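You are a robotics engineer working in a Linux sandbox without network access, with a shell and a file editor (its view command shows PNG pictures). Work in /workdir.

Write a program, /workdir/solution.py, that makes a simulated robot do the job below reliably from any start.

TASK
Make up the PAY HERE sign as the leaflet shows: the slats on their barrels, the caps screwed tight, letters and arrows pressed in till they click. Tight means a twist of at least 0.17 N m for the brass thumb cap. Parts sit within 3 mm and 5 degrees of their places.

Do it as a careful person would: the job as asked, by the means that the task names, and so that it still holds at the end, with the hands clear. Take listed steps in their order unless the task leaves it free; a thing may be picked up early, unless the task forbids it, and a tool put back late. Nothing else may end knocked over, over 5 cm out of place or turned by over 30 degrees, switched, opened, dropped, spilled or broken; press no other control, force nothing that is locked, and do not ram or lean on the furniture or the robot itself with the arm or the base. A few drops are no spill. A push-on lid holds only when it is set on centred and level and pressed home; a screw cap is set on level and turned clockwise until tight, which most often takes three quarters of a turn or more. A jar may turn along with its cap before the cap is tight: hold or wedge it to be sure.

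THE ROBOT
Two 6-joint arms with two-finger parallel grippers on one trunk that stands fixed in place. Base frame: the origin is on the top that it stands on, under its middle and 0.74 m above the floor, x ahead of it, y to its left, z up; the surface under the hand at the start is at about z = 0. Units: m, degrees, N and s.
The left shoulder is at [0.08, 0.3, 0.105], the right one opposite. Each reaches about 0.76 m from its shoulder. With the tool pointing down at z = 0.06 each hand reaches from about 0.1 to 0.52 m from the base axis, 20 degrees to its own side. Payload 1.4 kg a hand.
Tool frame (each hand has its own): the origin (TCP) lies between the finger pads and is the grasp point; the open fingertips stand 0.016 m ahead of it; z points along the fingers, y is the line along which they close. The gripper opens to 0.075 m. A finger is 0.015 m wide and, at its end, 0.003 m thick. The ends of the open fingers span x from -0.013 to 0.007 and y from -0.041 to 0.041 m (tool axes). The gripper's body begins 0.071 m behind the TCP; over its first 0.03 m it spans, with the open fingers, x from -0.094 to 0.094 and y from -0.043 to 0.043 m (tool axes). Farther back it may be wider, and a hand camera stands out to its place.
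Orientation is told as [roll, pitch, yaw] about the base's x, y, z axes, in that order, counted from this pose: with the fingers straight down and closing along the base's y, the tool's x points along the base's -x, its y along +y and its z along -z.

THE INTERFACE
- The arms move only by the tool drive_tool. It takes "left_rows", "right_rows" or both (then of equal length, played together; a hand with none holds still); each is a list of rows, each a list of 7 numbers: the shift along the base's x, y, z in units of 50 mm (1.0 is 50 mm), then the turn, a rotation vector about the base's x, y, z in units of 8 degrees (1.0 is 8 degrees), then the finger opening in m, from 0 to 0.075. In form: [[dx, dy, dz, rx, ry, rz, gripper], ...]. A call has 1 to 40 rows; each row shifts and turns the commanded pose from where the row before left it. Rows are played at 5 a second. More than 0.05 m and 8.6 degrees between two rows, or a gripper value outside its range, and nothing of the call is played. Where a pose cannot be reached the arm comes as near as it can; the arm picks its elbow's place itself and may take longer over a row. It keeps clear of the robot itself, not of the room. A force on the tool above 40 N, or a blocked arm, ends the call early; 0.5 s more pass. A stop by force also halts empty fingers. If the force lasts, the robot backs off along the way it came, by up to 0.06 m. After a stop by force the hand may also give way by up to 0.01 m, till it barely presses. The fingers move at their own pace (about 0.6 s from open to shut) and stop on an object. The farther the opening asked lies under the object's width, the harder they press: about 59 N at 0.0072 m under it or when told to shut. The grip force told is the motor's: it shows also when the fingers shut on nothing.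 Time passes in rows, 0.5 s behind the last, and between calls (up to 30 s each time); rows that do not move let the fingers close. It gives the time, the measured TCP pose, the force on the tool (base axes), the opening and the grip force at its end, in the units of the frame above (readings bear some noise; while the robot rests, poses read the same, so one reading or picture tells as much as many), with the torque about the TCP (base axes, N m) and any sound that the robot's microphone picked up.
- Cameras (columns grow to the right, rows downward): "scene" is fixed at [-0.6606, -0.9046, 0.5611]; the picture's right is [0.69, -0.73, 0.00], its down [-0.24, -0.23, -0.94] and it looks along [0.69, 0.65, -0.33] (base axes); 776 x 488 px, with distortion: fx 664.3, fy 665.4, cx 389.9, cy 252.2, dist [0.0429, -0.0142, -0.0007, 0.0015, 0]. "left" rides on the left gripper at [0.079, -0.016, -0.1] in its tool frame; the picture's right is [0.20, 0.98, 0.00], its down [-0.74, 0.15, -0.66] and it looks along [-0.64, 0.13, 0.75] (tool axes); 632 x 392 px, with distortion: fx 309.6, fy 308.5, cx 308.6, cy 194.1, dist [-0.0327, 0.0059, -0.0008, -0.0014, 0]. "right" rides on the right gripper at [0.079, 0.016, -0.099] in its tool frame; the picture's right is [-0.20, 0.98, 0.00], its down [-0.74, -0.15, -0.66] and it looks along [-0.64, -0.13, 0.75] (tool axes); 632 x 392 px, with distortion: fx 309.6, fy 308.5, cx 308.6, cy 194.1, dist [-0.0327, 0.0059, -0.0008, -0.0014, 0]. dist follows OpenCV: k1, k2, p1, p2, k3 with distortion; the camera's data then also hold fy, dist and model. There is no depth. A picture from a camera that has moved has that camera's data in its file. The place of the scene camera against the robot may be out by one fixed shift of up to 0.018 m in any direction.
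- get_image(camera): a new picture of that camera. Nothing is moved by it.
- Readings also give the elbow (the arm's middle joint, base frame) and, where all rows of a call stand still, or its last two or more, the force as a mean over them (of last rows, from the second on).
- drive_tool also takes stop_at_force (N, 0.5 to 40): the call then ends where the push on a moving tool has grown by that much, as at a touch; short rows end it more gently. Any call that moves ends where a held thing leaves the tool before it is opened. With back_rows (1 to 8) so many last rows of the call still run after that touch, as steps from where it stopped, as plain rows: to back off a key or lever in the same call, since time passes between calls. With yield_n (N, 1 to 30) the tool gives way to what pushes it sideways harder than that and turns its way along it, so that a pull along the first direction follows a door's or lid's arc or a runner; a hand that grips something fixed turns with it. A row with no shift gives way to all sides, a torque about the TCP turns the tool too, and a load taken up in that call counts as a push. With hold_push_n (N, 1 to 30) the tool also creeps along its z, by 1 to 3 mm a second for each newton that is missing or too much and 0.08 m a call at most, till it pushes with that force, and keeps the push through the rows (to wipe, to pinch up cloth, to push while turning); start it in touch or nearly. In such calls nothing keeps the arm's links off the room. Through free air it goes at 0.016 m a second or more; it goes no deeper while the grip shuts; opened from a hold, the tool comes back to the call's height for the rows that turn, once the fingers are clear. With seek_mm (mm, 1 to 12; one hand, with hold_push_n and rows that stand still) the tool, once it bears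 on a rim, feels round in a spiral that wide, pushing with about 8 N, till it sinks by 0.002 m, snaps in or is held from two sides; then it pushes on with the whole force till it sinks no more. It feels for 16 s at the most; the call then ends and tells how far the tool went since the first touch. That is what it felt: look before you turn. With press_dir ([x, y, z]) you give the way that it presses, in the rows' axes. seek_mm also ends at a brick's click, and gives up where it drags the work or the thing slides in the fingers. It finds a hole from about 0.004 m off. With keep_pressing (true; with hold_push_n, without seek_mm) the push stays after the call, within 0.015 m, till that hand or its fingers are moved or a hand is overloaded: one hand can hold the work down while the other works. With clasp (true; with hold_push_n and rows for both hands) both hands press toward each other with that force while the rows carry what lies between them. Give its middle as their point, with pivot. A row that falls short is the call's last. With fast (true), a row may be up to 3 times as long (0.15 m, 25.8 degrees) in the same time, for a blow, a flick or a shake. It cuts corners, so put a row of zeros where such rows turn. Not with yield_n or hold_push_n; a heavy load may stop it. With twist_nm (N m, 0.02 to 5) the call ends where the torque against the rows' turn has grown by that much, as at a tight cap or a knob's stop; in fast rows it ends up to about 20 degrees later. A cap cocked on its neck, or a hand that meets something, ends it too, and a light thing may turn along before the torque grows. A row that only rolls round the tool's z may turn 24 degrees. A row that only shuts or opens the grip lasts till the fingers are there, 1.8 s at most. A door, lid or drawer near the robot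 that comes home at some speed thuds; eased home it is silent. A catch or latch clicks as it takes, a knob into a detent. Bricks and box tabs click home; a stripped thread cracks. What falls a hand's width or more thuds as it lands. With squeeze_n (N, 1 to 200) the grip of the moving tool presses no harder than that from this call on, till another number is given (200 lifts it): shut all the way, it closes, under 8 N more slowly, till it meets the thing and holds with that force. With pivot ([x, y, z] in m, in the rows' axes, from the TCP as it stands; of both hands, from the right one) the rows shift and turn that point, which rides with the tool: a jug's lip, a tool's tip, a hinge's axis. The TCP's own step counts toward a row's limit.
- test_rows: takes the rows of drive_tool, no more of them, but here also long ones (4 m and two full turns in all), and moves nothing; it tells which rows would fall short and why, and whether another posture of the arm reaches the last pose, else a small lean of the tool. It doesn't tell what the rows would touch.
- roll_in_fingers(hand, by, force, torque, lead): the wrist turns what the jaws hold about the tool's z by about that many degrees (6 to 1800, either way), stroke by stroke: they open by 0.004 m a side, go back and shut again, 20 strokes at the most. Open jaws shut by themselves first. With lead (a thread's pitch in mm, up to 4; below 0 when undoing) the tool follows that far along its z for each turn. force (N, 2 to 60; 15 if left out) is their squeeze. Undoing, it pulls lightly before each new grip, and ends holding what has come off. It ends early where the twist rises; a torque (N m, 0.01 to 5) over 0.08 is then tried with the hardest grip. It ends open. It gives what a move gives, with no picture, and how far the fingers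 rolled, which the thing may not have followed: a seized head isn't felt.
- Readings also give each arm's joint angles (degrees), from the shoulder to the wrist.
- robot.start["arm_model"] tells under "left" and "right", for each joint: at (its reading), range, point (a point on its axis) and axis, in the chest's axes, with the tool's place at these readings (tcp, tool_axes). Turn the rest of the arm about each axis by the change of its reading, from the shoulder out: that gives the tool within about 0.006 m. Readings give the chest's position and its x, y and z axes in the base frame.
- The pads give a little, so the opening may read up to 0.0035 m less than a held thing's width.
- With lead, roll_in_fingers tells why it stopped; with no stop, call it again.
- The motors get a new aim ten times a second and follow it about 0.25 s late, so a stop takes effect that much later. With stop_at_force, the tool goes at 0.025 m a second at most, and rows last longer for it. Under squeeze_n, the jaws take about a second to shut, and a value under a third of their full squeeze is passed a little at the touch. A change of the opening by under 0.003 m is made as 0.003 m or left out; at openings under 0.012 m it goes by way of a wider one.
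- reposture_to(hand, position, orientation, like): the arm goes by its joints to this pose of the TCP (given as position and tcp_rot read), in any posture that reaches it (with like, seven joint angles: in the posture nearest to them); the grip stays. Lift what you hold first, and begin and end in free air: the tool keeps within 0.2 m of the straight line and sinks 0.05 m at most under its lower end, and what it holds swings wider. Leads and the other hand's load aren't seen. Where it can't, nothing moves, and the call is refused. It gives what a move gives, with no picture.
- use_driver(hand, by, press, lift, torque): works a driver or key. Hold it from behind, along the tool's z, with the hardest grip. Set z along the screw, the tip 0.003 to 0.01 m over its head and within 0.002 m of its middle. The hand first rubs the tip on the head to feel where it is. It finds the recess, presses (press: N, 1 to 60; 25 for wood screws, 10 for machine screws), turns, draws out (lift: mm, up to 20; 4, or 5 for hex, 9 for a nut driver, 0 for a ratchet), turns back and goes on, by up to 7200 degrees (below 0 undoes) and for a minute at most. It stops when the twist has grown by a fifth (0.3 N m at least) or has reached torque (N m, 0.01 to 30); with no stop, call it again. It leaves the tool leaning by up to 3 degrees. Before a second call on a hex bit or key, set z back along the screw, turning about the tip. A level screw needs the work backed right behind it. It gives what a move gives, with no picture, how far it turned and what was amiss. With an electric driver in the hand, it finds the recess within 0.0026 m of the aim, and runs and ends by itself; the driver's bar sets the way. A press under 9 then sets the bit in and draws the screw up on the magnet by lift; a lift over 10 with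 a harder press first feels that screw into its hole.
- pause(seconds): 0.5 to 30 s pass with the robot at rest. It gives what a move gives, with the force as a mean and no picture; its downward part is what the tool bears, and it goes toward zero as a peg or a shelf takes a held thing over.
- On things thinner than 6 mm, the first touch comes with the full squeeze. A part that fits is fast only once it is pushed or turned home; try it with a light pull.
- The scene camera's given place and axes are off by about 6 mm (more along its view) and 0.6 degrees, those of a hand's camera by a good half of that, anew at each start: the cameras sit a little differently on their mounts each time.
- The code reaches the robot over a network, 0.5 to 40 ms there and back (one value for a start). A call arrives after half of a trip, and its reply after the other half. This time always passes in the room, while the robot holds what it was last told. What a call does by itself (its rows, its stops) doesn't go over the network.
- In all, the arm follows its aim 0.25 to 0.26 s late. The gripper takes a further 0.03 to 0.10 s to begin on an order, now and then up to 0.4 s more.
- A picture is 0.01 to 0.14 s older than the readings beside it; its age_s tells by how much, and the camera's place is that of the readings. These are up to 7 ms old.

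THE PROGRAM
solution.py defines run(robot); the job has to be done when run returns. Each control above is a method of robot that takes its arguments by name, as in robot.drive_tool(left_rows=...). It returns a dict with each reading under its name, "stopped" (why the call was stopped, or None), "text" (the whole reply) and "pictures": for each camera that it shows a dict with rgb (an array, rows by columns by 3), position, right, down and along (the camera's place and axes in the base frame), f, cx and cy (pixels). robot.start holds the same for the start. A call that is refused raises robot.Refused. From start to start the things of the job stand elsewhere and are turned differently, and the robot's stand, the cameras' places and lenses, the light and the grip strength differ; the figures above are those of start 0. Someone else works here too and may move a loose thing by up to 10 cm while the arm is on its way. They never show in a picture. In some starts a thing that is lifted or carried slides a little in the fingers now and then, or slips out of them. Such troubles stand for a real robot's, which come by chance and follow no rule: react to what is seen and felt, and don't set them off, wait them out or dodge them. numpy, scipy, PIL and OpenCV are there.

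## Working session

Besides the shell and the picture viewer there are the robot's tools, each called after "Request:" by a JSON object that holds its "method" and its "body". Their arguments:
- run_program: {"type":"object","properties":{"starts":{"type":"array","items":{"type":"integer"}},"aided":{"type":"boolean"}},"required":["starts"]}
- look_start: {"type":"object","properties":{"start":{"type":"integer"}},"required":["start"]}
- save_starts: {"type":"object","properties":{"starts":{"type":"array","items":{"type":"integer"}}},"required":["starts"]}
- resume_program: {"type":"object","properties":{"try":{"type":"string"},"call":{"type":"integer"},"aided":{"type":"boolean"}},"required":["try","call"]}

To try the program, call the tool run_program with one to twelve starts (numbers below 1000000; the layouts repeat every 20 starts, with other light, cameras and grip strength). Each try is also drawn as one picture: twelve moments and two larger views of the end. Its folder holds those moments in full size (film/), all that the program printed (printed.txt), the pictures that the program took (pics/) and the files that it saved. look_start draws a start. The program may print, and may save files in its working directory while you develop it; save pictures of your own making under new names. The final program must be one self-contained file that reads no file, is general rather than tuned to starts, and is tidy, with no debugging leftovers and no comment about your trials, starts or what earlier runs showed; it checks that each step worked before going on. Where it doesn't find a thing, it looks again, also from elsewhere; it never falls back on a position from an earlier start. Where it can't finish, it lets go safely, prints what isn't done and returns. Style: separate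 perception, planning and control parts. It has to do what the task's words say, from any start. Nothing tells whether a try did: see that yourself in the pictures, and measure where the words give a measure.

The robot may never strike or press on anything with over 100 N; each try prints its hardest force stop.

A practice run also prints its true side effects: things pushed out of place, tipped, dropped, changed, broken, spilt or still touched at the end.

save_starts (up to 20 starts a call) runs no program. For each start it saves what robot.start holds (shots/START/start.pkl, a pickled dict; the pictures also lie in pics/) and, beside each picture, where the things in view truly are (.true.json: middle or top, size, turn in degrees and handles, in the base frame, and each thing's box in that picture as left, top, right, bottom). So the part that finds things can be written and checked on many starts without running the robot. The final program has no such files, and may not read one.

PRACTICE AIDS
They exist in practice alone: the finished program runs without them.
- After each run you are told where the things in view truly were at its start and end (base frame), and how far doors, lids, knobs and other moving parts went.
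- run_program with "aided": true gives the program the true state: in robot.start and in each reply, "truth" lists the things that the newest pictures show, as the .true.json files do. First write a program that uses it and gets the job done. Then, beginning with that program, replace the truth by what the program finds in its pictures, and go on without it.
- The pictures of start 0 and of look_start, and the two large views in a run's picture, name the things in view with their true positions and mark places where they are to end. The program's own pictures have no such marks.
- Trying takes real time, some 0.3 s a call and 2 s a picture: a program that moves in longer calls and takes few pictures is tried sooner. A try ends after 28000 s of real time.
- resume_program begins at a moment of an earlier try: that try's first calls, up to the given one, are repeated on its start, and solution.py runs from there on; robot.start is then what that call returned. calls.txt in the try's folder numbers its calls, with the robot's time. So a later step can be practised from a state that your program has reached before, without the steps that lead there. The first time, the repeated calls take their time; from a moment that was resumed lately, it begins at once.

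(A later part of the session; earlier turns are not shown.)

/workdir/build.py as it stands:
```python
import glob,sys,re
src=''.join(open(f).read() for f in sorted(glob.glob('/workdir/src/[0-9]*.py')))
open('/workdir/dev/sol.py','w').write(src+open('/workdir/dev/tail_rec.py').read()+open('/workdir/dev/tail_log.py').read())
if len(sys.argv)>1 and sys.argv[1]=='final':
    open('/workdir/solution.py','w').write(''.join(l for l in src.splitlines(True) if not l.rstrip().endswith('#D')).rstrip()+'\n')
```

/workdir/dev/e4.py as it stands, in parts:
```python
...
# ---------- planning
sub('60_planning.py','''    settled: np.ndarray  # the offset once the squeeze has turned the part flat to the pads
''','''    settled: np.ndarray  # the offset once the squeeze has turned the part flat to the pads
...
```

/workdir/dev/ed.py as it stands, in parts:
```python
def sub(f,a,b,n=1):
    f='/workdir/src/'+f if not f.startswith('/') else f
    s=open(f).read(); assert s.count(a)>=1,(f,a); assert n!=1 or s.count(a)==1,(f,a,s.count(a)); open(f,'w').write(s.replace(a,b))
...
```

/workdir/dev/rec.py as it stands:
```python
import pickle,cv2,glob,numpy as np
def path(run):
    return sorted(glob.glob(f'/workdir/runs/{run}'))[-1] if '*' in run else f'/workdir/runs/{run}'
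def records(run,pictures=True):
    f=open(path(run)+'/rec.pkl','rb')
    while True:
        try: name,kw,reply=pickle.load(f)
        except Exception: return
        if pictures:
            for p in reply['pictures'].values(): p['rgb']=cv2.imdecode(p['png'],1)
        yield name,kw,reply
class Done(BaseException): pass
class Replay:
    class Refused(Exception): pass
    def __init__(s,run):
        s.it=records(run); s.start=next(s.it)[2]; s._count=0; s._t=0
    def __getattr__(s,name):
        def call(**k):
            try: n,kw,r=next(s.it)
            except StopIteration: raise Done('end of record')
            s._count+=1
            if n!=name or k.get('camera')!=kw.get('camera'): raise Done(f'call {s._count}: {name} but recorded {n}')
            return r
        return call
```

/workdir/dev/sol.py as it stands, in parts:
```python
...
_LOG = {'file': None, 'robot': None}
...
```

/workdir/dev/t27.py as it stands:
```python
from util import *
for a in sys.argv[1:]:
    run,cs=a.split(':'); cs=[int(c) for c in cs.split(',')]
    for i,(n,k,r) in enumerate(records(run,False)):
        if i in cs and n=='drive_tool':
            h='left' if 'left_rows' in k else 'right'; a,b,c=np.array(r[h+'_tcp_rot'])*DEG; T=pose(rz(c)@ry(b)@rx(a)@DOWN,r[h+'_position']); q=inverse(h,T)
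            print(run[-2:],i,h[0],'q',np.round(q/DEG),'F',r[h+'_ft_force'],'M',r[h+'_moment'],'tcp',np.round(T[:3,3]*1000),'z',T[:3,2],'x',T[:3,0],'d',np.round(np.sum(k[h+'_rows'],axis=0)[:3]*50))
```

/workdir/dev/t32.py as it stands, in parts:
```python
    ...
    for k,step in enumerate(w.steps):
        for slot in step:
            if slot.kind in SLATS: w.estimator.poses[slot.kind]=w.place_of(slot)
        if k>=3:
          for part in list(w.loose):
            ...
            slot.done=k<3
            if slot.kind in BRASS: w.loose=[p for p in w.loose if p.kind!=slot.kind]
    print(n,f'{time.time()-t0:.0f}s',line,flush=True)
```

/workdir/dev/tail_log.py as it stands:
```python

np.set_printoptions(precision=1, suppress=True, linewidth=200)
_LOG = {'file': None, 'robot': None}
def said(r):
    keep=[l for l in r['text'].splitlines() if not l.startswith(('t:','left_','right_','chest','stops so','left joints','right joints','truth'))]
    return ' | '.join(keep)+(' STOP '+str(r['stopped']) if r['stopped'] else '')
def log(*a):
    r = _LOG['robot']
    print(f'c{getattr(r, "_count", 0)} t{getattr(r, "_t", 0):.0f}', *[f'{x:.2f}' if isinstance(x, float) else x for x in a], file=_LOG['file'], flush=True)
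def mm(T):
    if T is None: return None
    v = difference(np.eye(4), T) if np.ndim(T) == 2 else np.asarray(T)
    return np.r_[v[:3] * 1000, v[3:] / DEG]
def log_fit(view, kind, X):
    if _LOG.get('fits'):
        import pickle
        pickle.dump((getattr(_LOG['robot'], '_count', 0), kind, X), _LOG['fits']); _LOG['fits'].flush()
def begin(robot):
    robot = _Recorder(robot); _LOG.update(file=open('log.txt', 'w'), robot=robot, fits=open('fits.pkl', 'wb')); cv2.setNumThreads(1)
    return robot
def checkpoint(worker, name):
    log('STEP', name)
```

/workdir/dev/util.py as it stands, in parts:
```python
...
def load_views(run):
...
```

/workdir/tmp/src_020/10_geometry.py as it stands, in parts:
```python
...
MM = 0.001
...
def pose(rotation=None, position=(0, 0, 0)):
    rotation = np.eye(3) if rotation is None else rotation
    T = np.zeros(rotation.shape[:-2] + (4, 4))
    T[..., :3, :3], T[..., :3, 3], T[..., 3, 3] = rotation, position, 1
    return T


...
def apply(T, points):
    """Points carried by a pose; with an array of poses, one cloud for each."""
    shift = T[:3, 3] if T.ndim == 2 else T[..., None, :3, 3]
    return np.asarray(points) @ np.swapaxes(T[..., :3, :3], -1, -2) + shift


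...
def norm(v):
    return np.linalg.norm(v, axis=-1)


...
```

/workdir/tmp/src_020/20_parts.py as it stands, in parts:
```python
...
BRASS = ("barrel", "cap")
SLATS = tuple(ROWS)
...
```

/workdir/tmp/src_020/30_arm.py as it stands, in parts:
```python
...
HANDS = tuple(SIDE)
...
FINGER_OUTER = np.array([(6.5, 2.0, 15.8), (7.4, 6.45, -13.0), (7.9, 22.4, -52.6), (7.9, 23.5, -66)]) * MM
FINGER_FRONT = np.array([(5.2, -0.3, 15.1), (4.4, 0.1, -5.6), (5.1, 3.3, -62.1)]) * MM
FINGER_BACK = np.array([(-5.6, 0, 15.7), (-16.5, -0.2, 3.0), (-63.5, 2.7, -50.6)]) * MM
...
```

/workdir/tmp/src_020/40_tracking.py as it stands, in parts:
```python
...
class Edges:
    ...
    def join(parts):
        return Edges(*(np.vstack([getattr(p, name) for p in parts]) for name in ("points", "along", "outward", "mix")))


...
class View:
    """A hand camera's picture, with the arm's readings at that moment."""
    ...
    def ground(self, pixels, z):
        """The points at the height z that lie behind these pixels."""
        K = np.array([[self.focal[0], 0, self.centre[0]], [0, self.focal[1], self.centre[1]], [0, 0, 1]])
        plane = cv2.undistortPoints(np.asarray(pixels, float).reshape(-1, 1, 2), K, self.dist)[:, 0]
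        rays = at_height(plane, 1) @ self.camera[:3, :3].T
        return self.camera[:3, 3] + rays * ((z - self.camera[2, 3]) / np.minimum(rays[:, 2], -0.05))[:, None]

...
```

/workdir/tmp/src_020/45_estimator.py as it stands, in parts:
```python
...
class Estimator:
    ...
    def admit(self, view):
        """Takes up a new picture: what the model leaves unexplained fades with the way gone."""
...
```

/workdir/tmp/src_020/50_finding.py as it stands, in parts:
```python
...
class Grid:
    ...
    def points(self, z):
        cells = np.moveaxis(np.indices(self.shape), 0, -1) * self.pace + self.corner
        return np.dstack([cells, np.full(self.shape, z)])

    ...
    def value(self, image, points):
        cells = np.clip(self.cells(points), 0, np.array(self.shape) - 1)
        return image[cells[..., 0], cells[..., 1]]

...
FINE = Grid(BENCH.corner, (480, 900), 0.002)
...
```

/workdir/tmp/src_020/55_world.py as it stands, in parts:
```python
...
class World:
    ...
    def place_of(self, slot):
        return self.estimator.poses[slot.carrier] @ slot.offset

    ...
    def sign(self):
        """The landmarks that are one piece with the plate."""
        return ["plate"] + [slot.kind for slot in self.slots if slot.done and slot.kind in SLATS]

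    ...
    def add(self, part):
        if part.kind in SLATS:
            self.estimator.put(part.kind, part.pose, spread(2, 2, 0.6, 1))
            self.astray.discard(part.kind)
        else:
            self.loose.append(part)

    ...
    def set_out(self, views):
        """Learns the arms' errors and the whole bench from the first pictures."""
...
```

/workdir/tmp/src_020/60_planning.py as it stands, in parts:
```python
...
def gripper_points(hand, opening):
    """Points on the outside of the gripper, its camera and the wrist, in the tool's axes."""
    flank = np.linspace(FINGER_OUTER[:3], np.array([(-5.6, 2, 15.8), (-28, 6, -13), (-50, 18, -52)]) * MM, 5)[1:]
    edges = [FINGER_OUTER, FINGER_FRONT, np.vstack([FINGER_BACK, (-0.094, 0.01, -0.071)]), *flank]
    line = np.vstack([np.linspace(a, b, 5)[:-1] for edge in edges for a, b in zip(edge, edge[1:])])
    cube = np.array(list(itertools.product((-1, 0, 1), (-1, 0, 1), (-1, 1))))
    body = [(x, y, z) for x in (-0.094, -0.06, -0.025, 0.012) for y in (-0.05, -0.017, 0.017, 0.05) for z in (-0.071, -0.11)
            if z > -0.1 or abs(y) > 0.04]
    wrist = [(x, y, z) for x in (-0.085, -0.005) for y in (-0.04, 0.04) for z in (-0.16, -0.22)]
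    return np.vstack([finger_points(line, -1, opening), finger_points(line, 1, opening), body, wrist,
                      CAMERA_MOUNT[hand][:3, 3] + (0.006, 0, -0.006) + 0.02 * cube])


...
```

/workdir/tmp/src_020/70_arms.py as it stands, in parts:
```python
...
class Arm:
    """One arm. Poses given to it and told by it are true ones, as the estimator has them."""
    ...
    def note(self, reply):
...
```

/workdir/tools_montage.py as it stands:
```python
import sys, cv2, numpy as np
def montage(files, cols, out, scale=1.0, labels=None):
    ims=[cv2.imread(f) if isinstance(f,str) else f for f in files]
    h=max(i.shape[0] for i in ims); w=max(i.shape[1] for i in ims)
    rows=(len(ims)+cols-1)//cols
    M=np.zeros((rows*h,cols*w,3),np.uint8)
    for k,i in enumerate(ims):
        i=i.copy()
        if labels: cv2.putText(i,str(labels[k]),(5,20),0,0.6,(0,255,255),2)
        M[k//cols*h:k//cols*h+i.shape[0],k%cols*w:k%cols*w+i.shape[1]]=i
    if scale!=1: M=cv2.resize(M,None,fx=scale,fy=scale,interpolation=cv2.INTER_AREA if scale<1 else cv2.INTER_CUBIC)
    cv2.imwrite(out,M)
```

View /workdir/tmp/a.png

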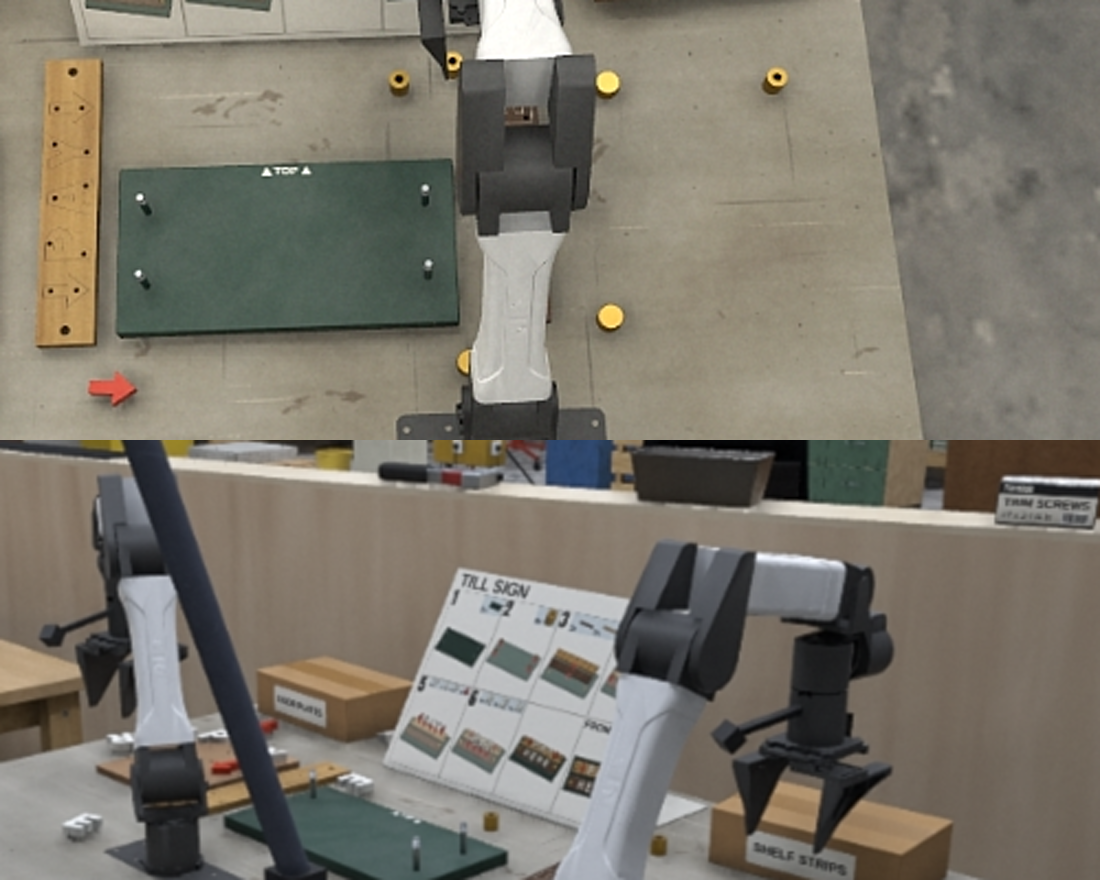

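```bash
cd /workdir/dev; cat > t31.py <<'E'
from util import *
import pickle,sol
sol._LOG['file']=open('/dev/null','w')
for a in sys.argv[1:]:
    run,cs=a.split(':'); cs=[int(c) for c in cs.split(',')]
    V=load_views(run)[:24]; w=World(); w.set_out(V)
    class Rb: pass
    for i,(n,k,r) in enumerate(records(run,False)):
        if n=='start':
            rb=Rb(); rb.start=r; arms={h:Arm(rb,h,w.estimator) for h in HANDS}
        elif 'left_position' in r:
            for h in HANDS:
                if h+'_rows' in k:
                    arms[h].note(r)
                    if i in cs:
                        a=arms[h]; G=gripper_points(h,round(a.opening,3)); P=apply(a.pose,G)
                        D=cv2.distanceTransform((w.fixed<0.05).astype(np.uint8),cv2.DIST_L2,5)*2
                        d=FINE.value(D,P); over=d==0; hh=P[:,2]-FINE.value(w.fixed,P)
                        o=np.argsort(np.where(over,hh,9))[:3]; low=np.argsort(np.where(P[:,2]<0.075,d,999))[:2]
                        print(run[-2:],i,'tcp',a.pose[:3,3]*1000,'w',a.opening,'\n   over:',[(np.round(G[j]*1000).tolist(),np.round(P[j]*1000).tolist()) for j in o],'\n   beside:',[(np.round(G[j]*1000).tolist(),np.round(P[j]*1000).tolist(),round(float(d[j]))) for j in low])
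        if n=='get_image' and (run[-2:],i) in (('43',635),('43',843)):
            p=r['pictures']['left']; p['rgb']=cv2.imdecode(p['png'],1); a=arms['left']; v=View('left',p,a.opening,a.lag); w.estimator.admit(v)
            for b,t in {635:[((17,338),(0,215)),((361,168),(361,97))],843:[((994-632,162),(1006-632,62))]}[i]:
                B=v.ground(np.array([(631,391)],float)-b,0)[0]
                zs=np.arange(0.03,0.12,0.001); d=[norm(v.ground(np.array([(631,391)],float)-t,z)[0][:2]-B[:2]) for z in zs]
                print('  corner',B*1000,'top',zs[np.argmin(d)]*1000,min(d)*1000)
    cells=FINE.points(0)[(w.fixed>0.069)&(w.fixed<0.071)&(FINE.points(0)[...,0]>0.4)]
    for s in (1,-1): c=cells[np.sign(cells[:,1]-np.mean(cells[:,1]))==s]; print('  box x from',c[:,0].min(),'y',c[:,1].min(),c[:,1].max())
E
python3 t31.py 020_start43:642,848 020_start55:165 020_start44:630
```

```text
  corner [546.15 460.47   0.  ] top 66.00000000000003 39.434762284548924
  corner [530.17 219.98   0.  ] top 65.00000000000003 6.707016227281225
43 642 tcp [471.18 312.19  30.88] w 0.0259 
   over: [([-79.0, 19.0, -61.0], [536.0, 263.0, 91.0]), ([-86.0, 21.0, -66.0], [543.0, 258.0, 96.0]), ([-94.0, 17.0, -71.0], [544.0, 250.0, 101.0])] 
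   beside: [([-44.0, 28.0, -42.0], [521.0, 295.0, 73.0], 14), ([-52.0, 15.0, -37.0], [516.0, 282.0, 68.0], 20)]
  corner [546.71 459.     0.  ] top 70.00000000000003 1.3900596773498568
43 848 tcp [477.07 403.39  31.81] w 0.04 
   over: [([-79.0, -26.0, -61.0], [547.0, 443.0, 96.0]), ([-86.0, -28.0, -66.0], [553.0, 447.0, 101.0]), ([-60.0, -50.0, -71.0], [552.0, 413.0, 105.0])] 
   beside: [([-39.0, -32.0, -32.0], [526.0, 410.0, 66.0], 16), ([-52.0, -22.0, -37.0], [527.0, 426.0, 71.0], 18)]
  box x from 0.402 y 0.2260000000000001 0.898
  box x from 0.534 y -0.702 -0.40800000000000003
55 165 tcp [509.42 -69.34  27.2 ] w 0.0336 
   over: [([-64.0, 20.0, -51.0], [557.0, -113.0, 80.0]), ([-71.0, 22.0, -56.0], [563.0, -119.0, 85.0]), ([-79.0, 23.0, -61.0], [568.0, -124.0, 90.0])] 
   beside: [([-64.0, -20.0, -51.0], [526.0, -136.0, 74.0], 10), ([-52.0, 19.0, -37.0], [551.0, -103.0, 66.0], 12)]
  box x from 0.542 y 0.5279999999999999 0.7759999999999999
  box x from 0.536 y -0.35 -0.08199999999999996
44 630 tcp [487.36 -77.77  30.74] w 0.0357 
   over: [([-71.0, 23.0, -56.0], [525.0, -140.0, 89.0]), ([-79.0, 24.0, -61.0], [529.0, -146.0, 94.0]), ([-86.0, 26.0, -66.0], [532.0, -153.0, 100.0])] 
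   beside: [([-52.0, 20.0, -37.0], [519.0, -121.0, 71.0], 8), ([-39.0, 30.0, -32.0], [524.0, -106.0, 67.0], 13)]
  box x from 0.526 y 0.5299999999999999 0.7280000000000001
  box x from 0.526 y -0.344 -0.08199999999999996
```

```bash
cd /workdir/dev; python3 t31.py 020_start48:1155,1178,1191 019_start35:876,913 019_start37:783; python3 t27.py 020_start48:1153,1154,1155,1164,1165,1177,1178; python3 showc.py 2 1.0 2 020_start48:1148,1150,1183,1185
```

```text
48 1155 tcp [631.36 239.9   32.97] w 0.0398 
   over: [([-25.0, 50.0, -71.0], [619.0, 292.0, 106.0]), ([-60.0, 50.0, -71.0], [648.0, 289.0, 125.0]), ([-94.0, 50.0, -71.0], [676.0, 286.0, 144.0])] 
   beside: [([8.0, 42.0, -53.0], [601.0, 286.0, 72.0], 4), ([-5.0, 38.0, -43.0], [617.0, 280.0, 71.0], 8)]
48 1178 tcp [631.37 240.7   32.05] w 0.0398 
   over: [([-25.0, 50.0, -71.0], [619.0, 293.0, 105.0]), ([-60.0, 50.0, -71.0], [648.0, 290.0, 124.0]), ([-94.0, 50.0, -71.0], [677.0, 287.0, 143.0])] 
   beside: [([8.0, 43.0, -56.0], [599.0, 287.0, 74.0], 2), ([8.0, 42.0, -53.0], [601.0, 287.0, 72.0], 4)]
48 1191 tcp [627.   240.62  22.76] w 0.0398 
   over: [([-25.0, 50.0, -71.0], [617.0, 293.0, 96.0]), ([-60.0, 50.0, -71.0], [647.0, 290.0, 114.0]), ([-94.0, 50.0, -71.0], [675.0, 287.0, 132.0])] 
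   beside: [([8.0, 42.0, -53.0], [598.0, 287.0, 63.0], 4), ([8.0, 43.0, -56.0], [596.0, 287.0, 66.0], 4)]
  box x from 0.402 y 0.2659999999999999 0.898
  box x from 0.6 y -0.63 -0.352
35 876 tcp [576.75 487.18  48.97] w 0.0482 
   over: [([-5.0, 42.0, -43.0], [559.0, 530.0, 86.0]), ([8.0, 46.0, -53.0], [542.0, 535.0, 87.0]), ([-18.0, 41.0, -42.0], [569.0, 529.0, 94.0])] 
   beside: [([8.0, 38.0, -33.0], [553.0, 527.0, 71.0], 4), ([-3.0, 34.0, -23.0], [567.0, 522.0, 69.0], 8)]
35 913 tcp [574.05 488.95  42.62] w 0.0482 
   over: [([-5.0, 42.0, -43.0], [556.0, 531.0, 80.0]), ([-18.0, 41.0, -42.0], [567.0, 531.0, 88.0]), ([-31.0, 40.0, -42.0], [578.0, 530.0, 95.0])] 
   beside: [([-4.0, 38.0, -33.0], [560.0, 527.0, 72.0], 2), ([8.0, 38.0, -33.0], [550.0, 528.0, 65.0], 2)]
  box x from 0.542 y 0.5279999999999999 0.7839999999999999
  box x from 0.536 y -0.35 -0.08799999999999997
37 783 tcp [596.4  412.4   32.61] w 0.0246 
   over: [([65.0, -36.0, -85.0], [561.0, 340.0, 112.0]), ([-79.0, 19.0, -61.0], [594.0, 492.0, 96.0]), ([-86.0, 21.0, -66.0], [594.0, 499.0, 101.0])] 
   beside: [([-52.0, 14.0, -37.0], [594.0, 465.0, 71.0], 22), ([-44.0, 28.0, -42.0], [579.0, 466.0, 69.0], 23)]
  box x from 0.576 y 0.4820000000000001 0.7420000000000001
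  box x from 0.576 y -0.406 -0.15200000000000002
48 1153 l q [-6. 52. 53. 46. -2. -1.] F [-1.2, 0.3, 0.2] M [0.03, -0.05, -0.02] tcp [614. 238.  33.] z [ 0.48 -0.08 -0.87] x [-0.87  0.08 -0.49] d [-0.  1.  1.]
48 1154 l q [-6. 51. 56. 43. -2. -1.] F [-0.5, -1.2, 1.6] M [0.08, 0.06, -0.01] tcp [616. 235.  26.] z [ 0.49 -0.09 -0.87] x [-0.86  0.08 -0.5 ] d [ -0.   0. -15.]
48 1155 l q [-6. 51. 56. 43. -2. -1.] F [-0.3, -2.4, 3.5] M [0.26, 0.12, 0.04] tcp [616. 235.  25.] z [ 0.49 -0.08 -0.87] x [-0.86  0.08 -0.5 ] d [-2.  4. -8.]
48 1164 l q [-6. 52. 53. 46. -2. -1.] F [0.9, -1.5, 1.5] M [0.07, 0.05, 0.0] tcp [615. 239.  35.] z [ 0.48 -0.08 -0.87] x [-0.87  0.07 -0.49] d [-1.  1. -1.]
48 1165 l q [-6. 51. 54. 45. -2. -1.] F [1.6, -2.3, 6.4] M [0.33, 0.11, 0.15] tcp [616. 238.  32.] z [ 0.49 -0.09 -0.87] x [-0.86  0.07 -0.5 ] d [ -1.   1. -16.]
48 1177 l q [-6. 51. 56. 42. -2. -1.] F [-0.3, -1.0, 3.1] M [0.15, 0.12, 0.04] tcp [617. 236.  26.] z [ 0.5  -0.08 -0.86] x [-0.86  0.07 -0.5 ] d [ -4.   3. -10.]
48 1178 l q [-6. 52. 55. 43. -2. -1.] F [-1.8, -2.5, 4.5] M [0.3, 0.04, 0.06] tcp [616. 236.  24.] z [ 0.49 -0.08 -0.87] x [-0.87  0.07 -0.5 ] d [-4.  4. -7.]
```

View /workdir/tmp/a.png

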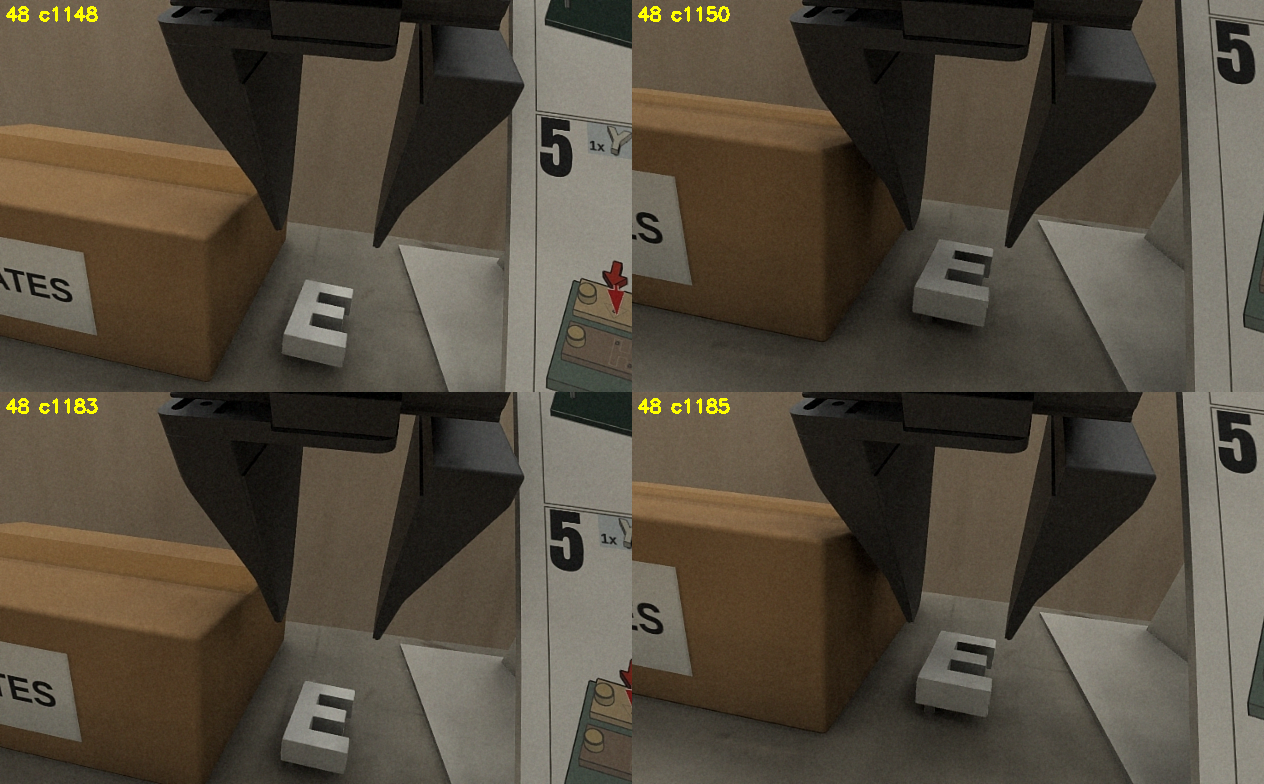

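```bash
cd /workdir/dev; cat > e1.py <<'E'
from ed import *
sub('60_planning.py','''    flank = np.linspace(FINGER_OUTER[:3], np.array([(-5.6, 2, 15.8), (-28, 6, -13), (-50, 18, -52)]) * MM, 5)[1:]
    edges = [FINGER_OUTER, FINGER_FRONT, np.vstack([FINGER_BACK, (-0.094, 0.01, -0.071)]), *flank]
''','''    flank = np.linspace(FINGER_OUTER[:2], np.array([(-5.6, 2, 15.8), (-28, 6, -13)]) * MM, 4)[1:]
    root = np.array([(8, 21, -38), (-30, 21, -37), (-66, 19, -35), (-70, 0, -35), (-94, 10, -71)]) * MM
    edges = [FINGER_OUTER, FINGER_FRONT, FINGER_BACK, root, *flank]
''')
E
python3 e1.py; cd ..; python3 build.py; cd dev; sed -i 's/        if k>=3:/        if k!=1:/' t32.py; python3 - <<'E'
s=open('t32.py').read()
s=s.replace("""            if slot.kind in BRASS: w.loose""","""            if slot.kind in BRASS: w.loose""").replace("""        for slot in step:
            if slot.kind in SLATS: w.estimator.poses[slot.kind]=w.place_of(slot)
""","""        for slot in step:
            if slot.kind in SLATS: w.estimator.poses[slot.kind]=w.place_of(slot)
""")
open('t32.py','w').write(s)
E
(python3 t32.py "range(0,10)" > ../tmp/t32a.txt &) ; python3 t32.py "range(10,20)" > ../tmp/t32b.txt; sleep 25; cat ../tmp/t32a.txt ../tmp/t32b.txt | grep '|'
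```

```text
0 18s  | cap [ 639. -291.] cost 21 crowd 0.7 body 121 w 25/37 tilt 38 lean 6
1 10s  | P [533. 655.] cost 18 crowd 0.0 body 121 w 32/44 tilt -12 lean -13
2 20s  | arrow [126. 379.] cost 19 crowd 0.0 body 8 w 26/43 tilt -24 lean 1 | arrow [447. 700.] cost 17 crowd 0.7 body 121 w 26/38 tilt 0 lean 15
3 11s  | cap [ 140. -272.] cost 18 crowd 0.7 body 14 w 25/39 tilt -32 lean -0
4 13s  | R [ 19. 432.] cost 5 crowd 0.0 body 3 w 44/58 tilt 0 lean -0 final
6 12s  | cap [ 627. -299.] cost 23 crowd 2.7 body 121 w 25/37 tilt 38 lean 7
7 10s  | P [541. 578.] cost 17 crowd 0.0 body 121 w 44/58 tilt 30 lean 0
8 21s  | A [550. 286.] cost 17 crowd 0.0 body 121 w 37/49 tilt 20 lean 8 | E [629. 240.] cost 23 crowd 2.7 body 121 w 26/43 tilt 38 lean -1
10 8s  | H [150. 252.] cost 6 crowd 0.7 body 1 w 44/58 tilt 0 lean -0 final
12 12s  | A [349. 763.] cost 19 crowd 0.0 body 121 w 44/58 tilt 38 lean -5
14 13s  | P [548. 601.] cost 17 crowd 0.0 body 121 w 32/46 tilt 30 lean 0
15 17s  | A [589. 481.] cost 20 crowd 0.7 body 121 w 10/19 tilt 30 lean -15
16 16s  | E [108. 173.] cost 12 crowd 0.0 body -1 w 44/58 tilt 10 lean -0 final
17 13s  | Y [610. 427.] cost 18 crowd 0.7 body 121 w 44/59 tilt 20 lean -1
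18 17s  | A [602. 422.] cost 26 crowd 0.7 body 121 w 37/52 tilt 38 lean -0
19 21s  | cap [ 624. -294.] cost 24 crowd 2.7 body 121 w 25/37 tilt 30 lean 15 | H [131. 378.] cost 9 crowd 0.7 body -2 w 33/47 tilt 0 lean -1 final
```

```bash
cd /workdir; cat dev/tail_rec.py | head -30; python3 build.py final; awk '{n=length($0); if(n>120)a++; if(n>125)b++; if(n>130)c++; if(n>135)d++} END{print NR,a,b,c,d}' solution.py; for f in src/*.py; do grep -n -v '#D$' $f | awk -v f=$(basename $f .py) '{l=$0; sub(/^[0-9]+:/,"",l); if(length(l)>130) print f":"$0}'; done | cut -c1-200
```

```text
import pickle as _pickle
class _Recorder:
    def __init__(self, robot):
        self._robot, self.start, self.Refused = robot, robot.start, robot.Refused
        self._file = open('rec.pkl', 'wb'); self._count = 0; self._t = 0
        self._save('start', {}, robot.start)
    def _save(self, name, kwargs, reply):
        slim = dict(reply)
        slim['pictures'] = {c: {**{k: v for k, v in p.items() if k != 'rgb'},
                                'png': cv2.imencode('.png', np.ascontiguousarray(p['rgb']), [cv2.IMWRITE_PNG_COMPRESSION, 1])[1]}
                            for c, p in (reply.get('pictures') or {}).items()}
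        _pickle.dump((name, kwargs, slim), self._file); self._file.flush()
    def __getattr__(self, name):
        def call(**kwargs):
            reply = getattr(self._robot, name)(**kwargs)
            self._count += 1; self._t = reply.get('t', getattr(self, '_t', 0))
            self._save(name, kwargs, reply)
            return reply
        return call
2776 68 37 20 9
50_finding:334:    contrast = np.median(edge_search(view, pixels, normals, edges.mix, 1.5)[1]) / np.median(norm(view.sample(view.colours(2), pixels)))
50_finding:374:        slides = np.array([pose(ry(swing), (x * MM, 0, z * MM)) for x in range(-9, 10) for swing in swings for z in range(-6, 7, 2)])
55_world:120:        poses = [stances(kind)[0]] + [flat(0, 0, HEIGHT[kind])] * (kind in LEANING) + [flat(0, 0, LETTER_BODY)] * (holed and kind in LETTERS)
55_world:266:        edges = Edges.join([self.edges_of(name, np.array([0, 0, 1.0])).placed(inv(poses["plate"]) @ poses[name]) for name in sign])
55_world:333:            others = [measure(view, part.kind, part.pose, cover, 0.018, give=5), self.in_any_stance(view, part.kind, pixel, cover)]
60_planning:84:    return Grasp(offset, width, opening, tilt, cost, square and not (lean or askew), settled, laid(kind, (0, 0, -1)), stances(kind)[0])
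60_planning:106:    ends = [pinch_grasp(kind, (x, y, outward + back, width, 3), tilt, lean, square=False) for x, y, outward, width in STROKE_ENDS.get(kind, ())
60_planning:124:        width, middle = np.ptp(across), pose(rz(heading)) @ pose(None, (level, (across.min() + across.max()) / 2, middle_of(kind)[2]))
60_planning:129:                options.append(Grasp(offset, width, round(width / 0.002) * 0.002 + 0.015, slant, cost + 3 - 500 * reach, False, offset, None, None))
60_planning:146:    """Where a toppled part may be turned to: its downward direction as it is let go, its rest, and a cost for what is left to do."""
60_planning:157:    return [(direction(azimuth, 90 + short), laid(kind, direction(azimuth, 90)), short / 2) for azimuth in azimuths for short in (3, 9)]
60_planning:170:        result += [replace(options[k], cost=costs[k], laid=release, rest=rest) for k in np.argsort(costs)[:120] if np.isfinite(costs[k])]
60_planning:302:            same, costs = 1, [self.taking_cost(hand, places @ rest, options, obstacles) if options else np.full((len(places), 1), np.inf)
60_planning:329:                plans.append(Carry(cost.min() + REGRASP_COST * (1 + self.detours[part.kind] / 2), hand, grasp, places[np.argmin(cost)], False))
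60_planning:337:            cost = self.laying_cost(hand, places, [grasp], obstacles)[:, 0] + self.onward_cost(part, places, grasp.rest, slot, obstacles)
60_planning:364:        cost = np.array([self.taking_cost(hand, seat[None], options, obstacles)[0] + (turns / (20 * DEG) if hand == hand_in_use else 8)
60_planning:392:        poses = np.array([pose(turn(np.cross((0, 0, 1), inward) * lean) @ T[:3, :3], T[:3, 3] + rise * (inward * back + (0, 0, 1)))
85_fitting:22:        if self.planner.slack(hold.arm.hand, hold.tool_for(raised(seat, np.array([0, LEAD_IN[hold.part.kind]])))).min() < -1 * DEG:
85_fitting:59:        star = [middle @ flat(radius * np.cos(a), radius * np.sin(a), 0, sway * np.sin(0.8 * a)) for a in np.arange(7) * 6 * np.pi / 7]
85_fitting:77:        clear, push, sunk = (0.005, 0.008, 0.0032) if kind in SLATS else (0.003, 0.0075, 0.002) if kind == "cap" else (0.003, 0.006, 0.0032)
```

```bash
cd /workdir; rm -rf tmp/src_prewrap; cp -r src tmp/src_prewrap; cat > dev/wrap.py <<'E'
import glob,tokenize,io,ast,sys
LIM=120
for f in sorted(glob.glob('/workdir/src/[0-9]*.py')):
    orig=open(f).read(); src=orig; skip=set()
    while True:
        lines=src.split('\n'); todo=[i for i,l in enumerate(lines) if len(l)>LIM and not l.endswith('#D') and l not in skip]
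        if not todo: break
        i=todo[0]; l=lines[i]; stack=[]; cands=[]; prev=None
        for t in tokenize.generate_tokens(io.StringIO(src).readline):
            if t.start[0]>i+1: break
            if t.start[0]==i+1 and stack and prev is not None and prev.end[0]==i+1 and t.type not in (tokenize.NL,tokenize.NEWLINE,tokenize.COMMENT):
                rank={'for':0,'if':1,'else':2,'and':1,'or':1,'+':3,'-':4,'@':5,'*':5,'/':5,'&':3}.get(t.string) if prev.string not in '([{,' and l[t.start[1]-1]==' ' else (2 if prev.string==',' and t.string not in ')]}' else None)
                if rank is not None and not (t.string=='-' and l[t.end[1]]!=' '): cands.append((len(stack),rank,t.start[1],stack[-1]))
            if t.type==tokenize.OP and t.string in '([{': stack.append(t.end[1])
            elif t.type==tokenize.OP and t.string in ')]}': stack.pop()
            prev=t
        ok=[c for c in cands if c[2]-1<=LIM and c[3]+len(l)-c[2]<=LIM and len(l)-c[2]>=14 and not l[c[2]:].startswith(('y in','y, '))]
        ok=[c for c in ok if c[0]<=min(x[0] for x in cands)+(0 if l.rstrip()[-1]!=':' else -1)]
        if not ok: skip.add(l); print('HAND',f[-14:],i+1,l.strip()); continue
        c=min(ok,key=lambda c:(c[0],c[1],-c[2] if c[1]>=2 else c[2]))
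        lines[i:i+1]=[l[:c[2]].rstrip(),' '*c[3]+l[c[2]:]]; src='\n'.join(lines)
    assert ast.dump(ast.parse(src))==ast.dump(ast.parse(orig)); open(f,'w').write(src)
E
python3 dev/wrap.py; diff -r tmp/src_prewrap src | grep '^>' | cut -c3- | head -120
```

```text
HAND rc/20_parts.py 114 if steadiness(kind, T) > (0 if tilt_of(T) < 45 * DEG else 5 * DEG) and all(T[2, :3] @ S[2, :3] < 0.995 for S in poses):
HAND 40_tracking.py 190 """The edges of a part that has its direction up upward: its outline, the rims of its well lit faces and its underside's."""
HAND /50_finding.py 165 pattern = np.array([(x, y, weight / 40) for y in along for x, weight in ((-0.016, 0.6), (-0.004, -2), (0.012, 1.4))] + ends)
HAND /50_finding.py 251 for kinds, width, least, contrast in ((white, 0.022, 0.8, 0.085), (("arrow",), 0.045, 0.6, 0.1), (BRASS, 0.042, 0.6, 0.11)):
HAND rc/55_world.py 122 poses = [stances(kind)[0]] + [flat(0, 0, HEIGHT[kind])] * (kind in LEANING) + [flat(0, 0, LETTER_BODY)] * (holed and kind in LETTERS)
HAND rc/55_world.py 314 """Measures a part anew and tells whether it lies as it did; if it is gone, notes what else the picture shows."""
HAND 60_planning.py 25 # The free ends of the letters' strokes, which take little room to pinch: x, y (mm), outward direction (degrees), width (mm).
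HAND 60_planning.py 122 for heading, level in itertools.product(np.arange(0, 360, 7.5) * DEG, (0,) if kind in BRASS else np.arange(-20, 21, 4) * MM):
HAND 60_planning.py 128 width, middle = np.ptp(across), pose(rz(heading)) @ pose(None, (level, (across.min() + across.max()) / 2, middle_of(kind)[2]))
HAND 60_planning.py 153 """Where a toppled part may be turned to: its downward direction as it is let go, its rest, and a cost for what is left to do."""
HAND 60_planning.py 170 """The grasps that turn a part that has toppled into the pose T toward upright; with stay, also those that only move it."""
HAND /85_fitting.py 22 if self.planner.slack(hold.arm.hand, hold.tool_for(raised(seat, np.array([0, LEAD_IN[hold.part.kind]])))).min() < -1 * DEG:
HAND /85_fitting.py 28 self.travel(self.above(hold.tool_for(raised(self.world.place_of(hold.slot), LEAD_IN[hold.part.kind] + 0.006)), 0.02))
HAND /85_fitting.py 65 """Pushes the part toward a height over its seat, and rubs it about till it is as low as wanted; tells how low it got."""
HAND /85_fitting.py 79 clear, push, sunk = (0.005, 0.008, 0.0032) if kind in SLATS else (0.003, 0.0075, 0.002) if kind == "cap" else (0.003, 0.006, 0.0032)
    return pose(T[..., :3, :3] + np.zeros(np.shape(height) + (1, 1)),
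                T[..., :3, 3] + np.multiply.outer(height, (0, 0, 1)))
    return np.vstack([corners(kind)]
                     + [at_height(circle(PEG_RADIUS, 8, peg), -HEIGHT[kind]) for peg in PEGS.get(kind, ())])
    cosine = np.clip((r * r + z * z - UPPER_ARM ** 2 - FOREARM ** 2) / (2 * UPPER_ARM * FOREARM), -1,
                     np.cos(least_bend))
    top, foot = (rounded_edges(PLATE_RIM, z, inward, eye, PLATE_ROUNDING)
                 for z, inward in ((0, -1), (-HEIGHT[kind], 1)))
    return Edges.join([top[facing < -0.01], foot[facing > 0.05],
                       PLATE_RIM[facing > 0.45].mixed((0, -1, 0)), PLATE_MARKS]
    return Fit(X, reduced[:, :6], reduced[:, 6], float(seen.mean()), met, met[np.abs(edges.outward[:, 0]) > 0.5],
               scatter, strain)
        return np.maximum(JOINT_LOW, JOINT_LOW + 1 * DEG - offsets), np.minimum(JOINT_HIGH,
                                                                                JOINT_HIGH - 1 * DEG - offsets)
            fit = fit_edges(view, functools.partial(model_edges, slat), inv(view.camera) @ T,
                            spread(5, 10, 4, 3), cover,
    marks = [sum(best_match(view, lambda eye: PLATE_MARKS, inv(view.camera) @ jiggled(T, 0.008, 0.001),
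                            view.cover())[1] ** 3
        cv2.fillPoly(shape,
                     [fine.cells(ring @ rz(yaw)[:2, :2].T)[:, ::-1].astype(np.int32) for ring in OUTLINES[kind]], 1)
        variance = (weight @ windows ** 2 - (weight @ windows) ** 2 + 1e-4) * np.sum(weight * centred ** 2,
                                                                                     axis=1)[:, None]
            matches.append(best_match(soft, functools.partial(toppled_edges, kind, stance[2, :3]), poses,
                                      cover, 4 / per_mm))
    start, _ = best_match(view, edges_from,
                          inv(view.camera) @ jiggled(guess @ level, shift, pace, yaws) @ inv(level), cover)
    contrast = np.median(edge_search(view, pixels, normals, edges.mix,
                                     1.5)[1]) / np.median(norm(view.sample(view.colours(2), pixels)))
    steady = fit_from(last, anchor, np.array([1, 0.4, 0.6, 0.6, 1.5 if kind in SLATS + LEANING else 0.7, 0.8])
                      if firm else loose)
        slides = np.array([pose(ry(swing), (x * MM, 0, z * MM))
                           for x in range(-9, 10) for swing in swings for z in range(-6, 7, 2)])
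        start = inv(camera) @ best_match(view, edges_from,
                                         camera @ PAD_MIDDLE @ slides @ inv(PAD_MIDDLE) @ last, cover)[0]
        things = [Part(name, self.estimator.poses[name])
                  for name in self.landmarks() if not without or name != without.kind]
        return self.loose + [Part(name, self.estimator.poses[name])
                             for name in self.landmarks() if name not in self.sign()]
                and tilt_of(T_in_slot) < 12 * DEG
                and np.all(np.abs(self.heights_in(slot, T)) < LEAD_IN[slot.kind] - 0.0015))
        edges = Edges.join([self.edges_of(name, np.array([0, 0, 1.0])).placed(inv(poses["plate"]) @ poses[name])
                            for name in sign])
            score, T = max((slid_match(view, edges, poses["plate"] @ pose(rz(yaw * DEG)), view.cover(held))
                            for yaw in yaws),
            others = [measure(view, part.kind, part.pose, cover, 0.018, give=5),
                      self.in_any_stance(view, part.kind, pixel, cover)]
            off = min(abs(apply(S, points)[:, 2].min() - floor)
                      for points in [extremes(kind), corners(kind)][:1 + holed])
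            options += [(kind, *self.in_any_stance(view, kind, view.pixels(point), cover))
                        for kind in toppled & set(kinds)]
    offset, settled = (pose(rz(heading * DEG + share * askew) @ rx(share * lean) @ ry(-tilt) @ DOWN,
                            (x * MM, y * MM, -depth))
    return Grasp(offset, width, opening, tilt, cost, square
                 and not (lean or askew), settled, laid(kind, (0, 0, -1)), stances(kind)[0])
    narrow = [replace(grasp, opening=round(grasp.width + 0.006, 3), cost=grasp.cost + 3)
              for grasp in wide if grasp.square]
    ends = [pinch_grasp(kind, (x, y, outward + back, width, 3), tilt, lean, square=False)
            for x, y, outward, width in STROKE_ENDS.get(kind, ())
                options.append(Grasp(offset, width, round(width / 0.002) * 0.002 + 0.015, slant, cost + 3 - 500 * reach,
                                     False, offset, None, None))
    tilt, lean = np.arccos(np.clip(-tools[:, 2, 2], -1,
                                   1)) / DEG, np.abs(np.arcsin(np.clip(tools[:, 2, 1], -1, 1))) / DEG
        room = apply(tools[chosen],
                     np.vstack([gripper_points(hand, opening) for hand in HANDS]))[..., 2].min(axis=1, initial=1)
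    edges = [-T[2, :3]
             for T in stances(kind) if abs(T[2, 2]) < 0.1 and kind in LETTERS and steadiness(kind, T) > 14 * DEG]
    return [(direction(azimuth, 90 + short), laid(kind, direction(azimuth, 90)), short / 2)
            for azimuth in azimuths for short in (3, 9)]
        result += [replace(options[k], cost=costs[k], laid=release, rest=rest)
                   for k in np.argsort(costs)[:120] if np.isfinite(costs[k])]
    body = [(x, y, z)
            for x in (-0.094, -0.06, -0.025, 0.012) for y in (-0.05, -0.017, 0.017, 0.05) for z in (-0.071, -0.11)
        self.grown = {margin: (cv2.dilate
                               if margin > 0 else cv2.erode)(heights, disc(2 * abs(margin) / FINE.pace + 1.5))
                room = np.minimum(*(body_room(hand, self.estimator.joints(hand, T), opening)
                                    for T in (low, raised(low, rise))))
            cost = cost + self.taking_cost(hand, part.pose[None], options, obstacles) + (np.inf
                                                                                         if overturn(part.pose) else 0)
            same, costs = 1, [self.taking_cost(hand, places @ rest, options, obstacles)
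                              if options else np.full((len(places), 1), np.inf)
        return self.visit_cost(hand, places,
                               [replace(grasp, offset=grasp.laid @ grasp.settled) for grasp in options], obstacles)
                cost = taking[k] + self.laying_cost(hand, places, [grasp], obstacles)[:,
                                                                                      0] + onward[grasp.rest.tobytes()]
                plans.append(Carry(cost.min() + REGRASP_COST * (1 + self.detours[part.kind] / 2), hand, grasp,
                                   places[np.argmin(cost)], False))
            cost = self.laying_cost(hand, places, [grasp], obstacles)[:, 0] + self.onward_cost(part, places, grasp.rest,
                                                                                               slot, obstacles)
        seat, obstacles, options = raised(self.world.place_of(slot),
                                          0.004), Obstacles(self.world.heights()), pokes(spot)
        cost = np.array([self.taking_cost(hand, seat[None], options, obstacles)[0]
                         + (turns / (20 * DEG) if hand == hand_in_use else 8)
            free = self.allows(hand, tools, 0.03, obstacles, obstacles.WIDE,
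                               0.05) & (tools[:, 1, 3] * SIDE[hand] > -0.1)
                gain = self.world.doubt @ clearness(view, tool @ view.mount, cover) * (1
                                                                                       if hand == hand_in_use else 0.7)
        poses = np.array([pose(turn(np.cross((0, 0, 1), inward) * lean) @ T[:3, :3],
                               T[:3, 3] + rise * (inward * back + (0, 0, 1)))
        clear = max(0.019, part.body[:, 2].max() - apply(self.attempt, (0, 0, FINGERTIP))[2]
                    + 0.006 * (part.kind not in SLATS))
            arm.go(hold.tool_for(raised(seat, height + max(0.0, 0.4 * miss[2]))),
                   hold.tool_for(raised(seat, height)), pace=0.008)
        star = [middle @ flat(radius * np.cos(a), radius * np.sin(a), 0, sway * np.sin(0.8 * a))
                for a in np.arange(7) * 6 * np.pi / 7]
            if height < lead - sunk and not (kind == "cap"
                                             and height < 0.0018):   # a cap that sinks so far is beside its stud
```

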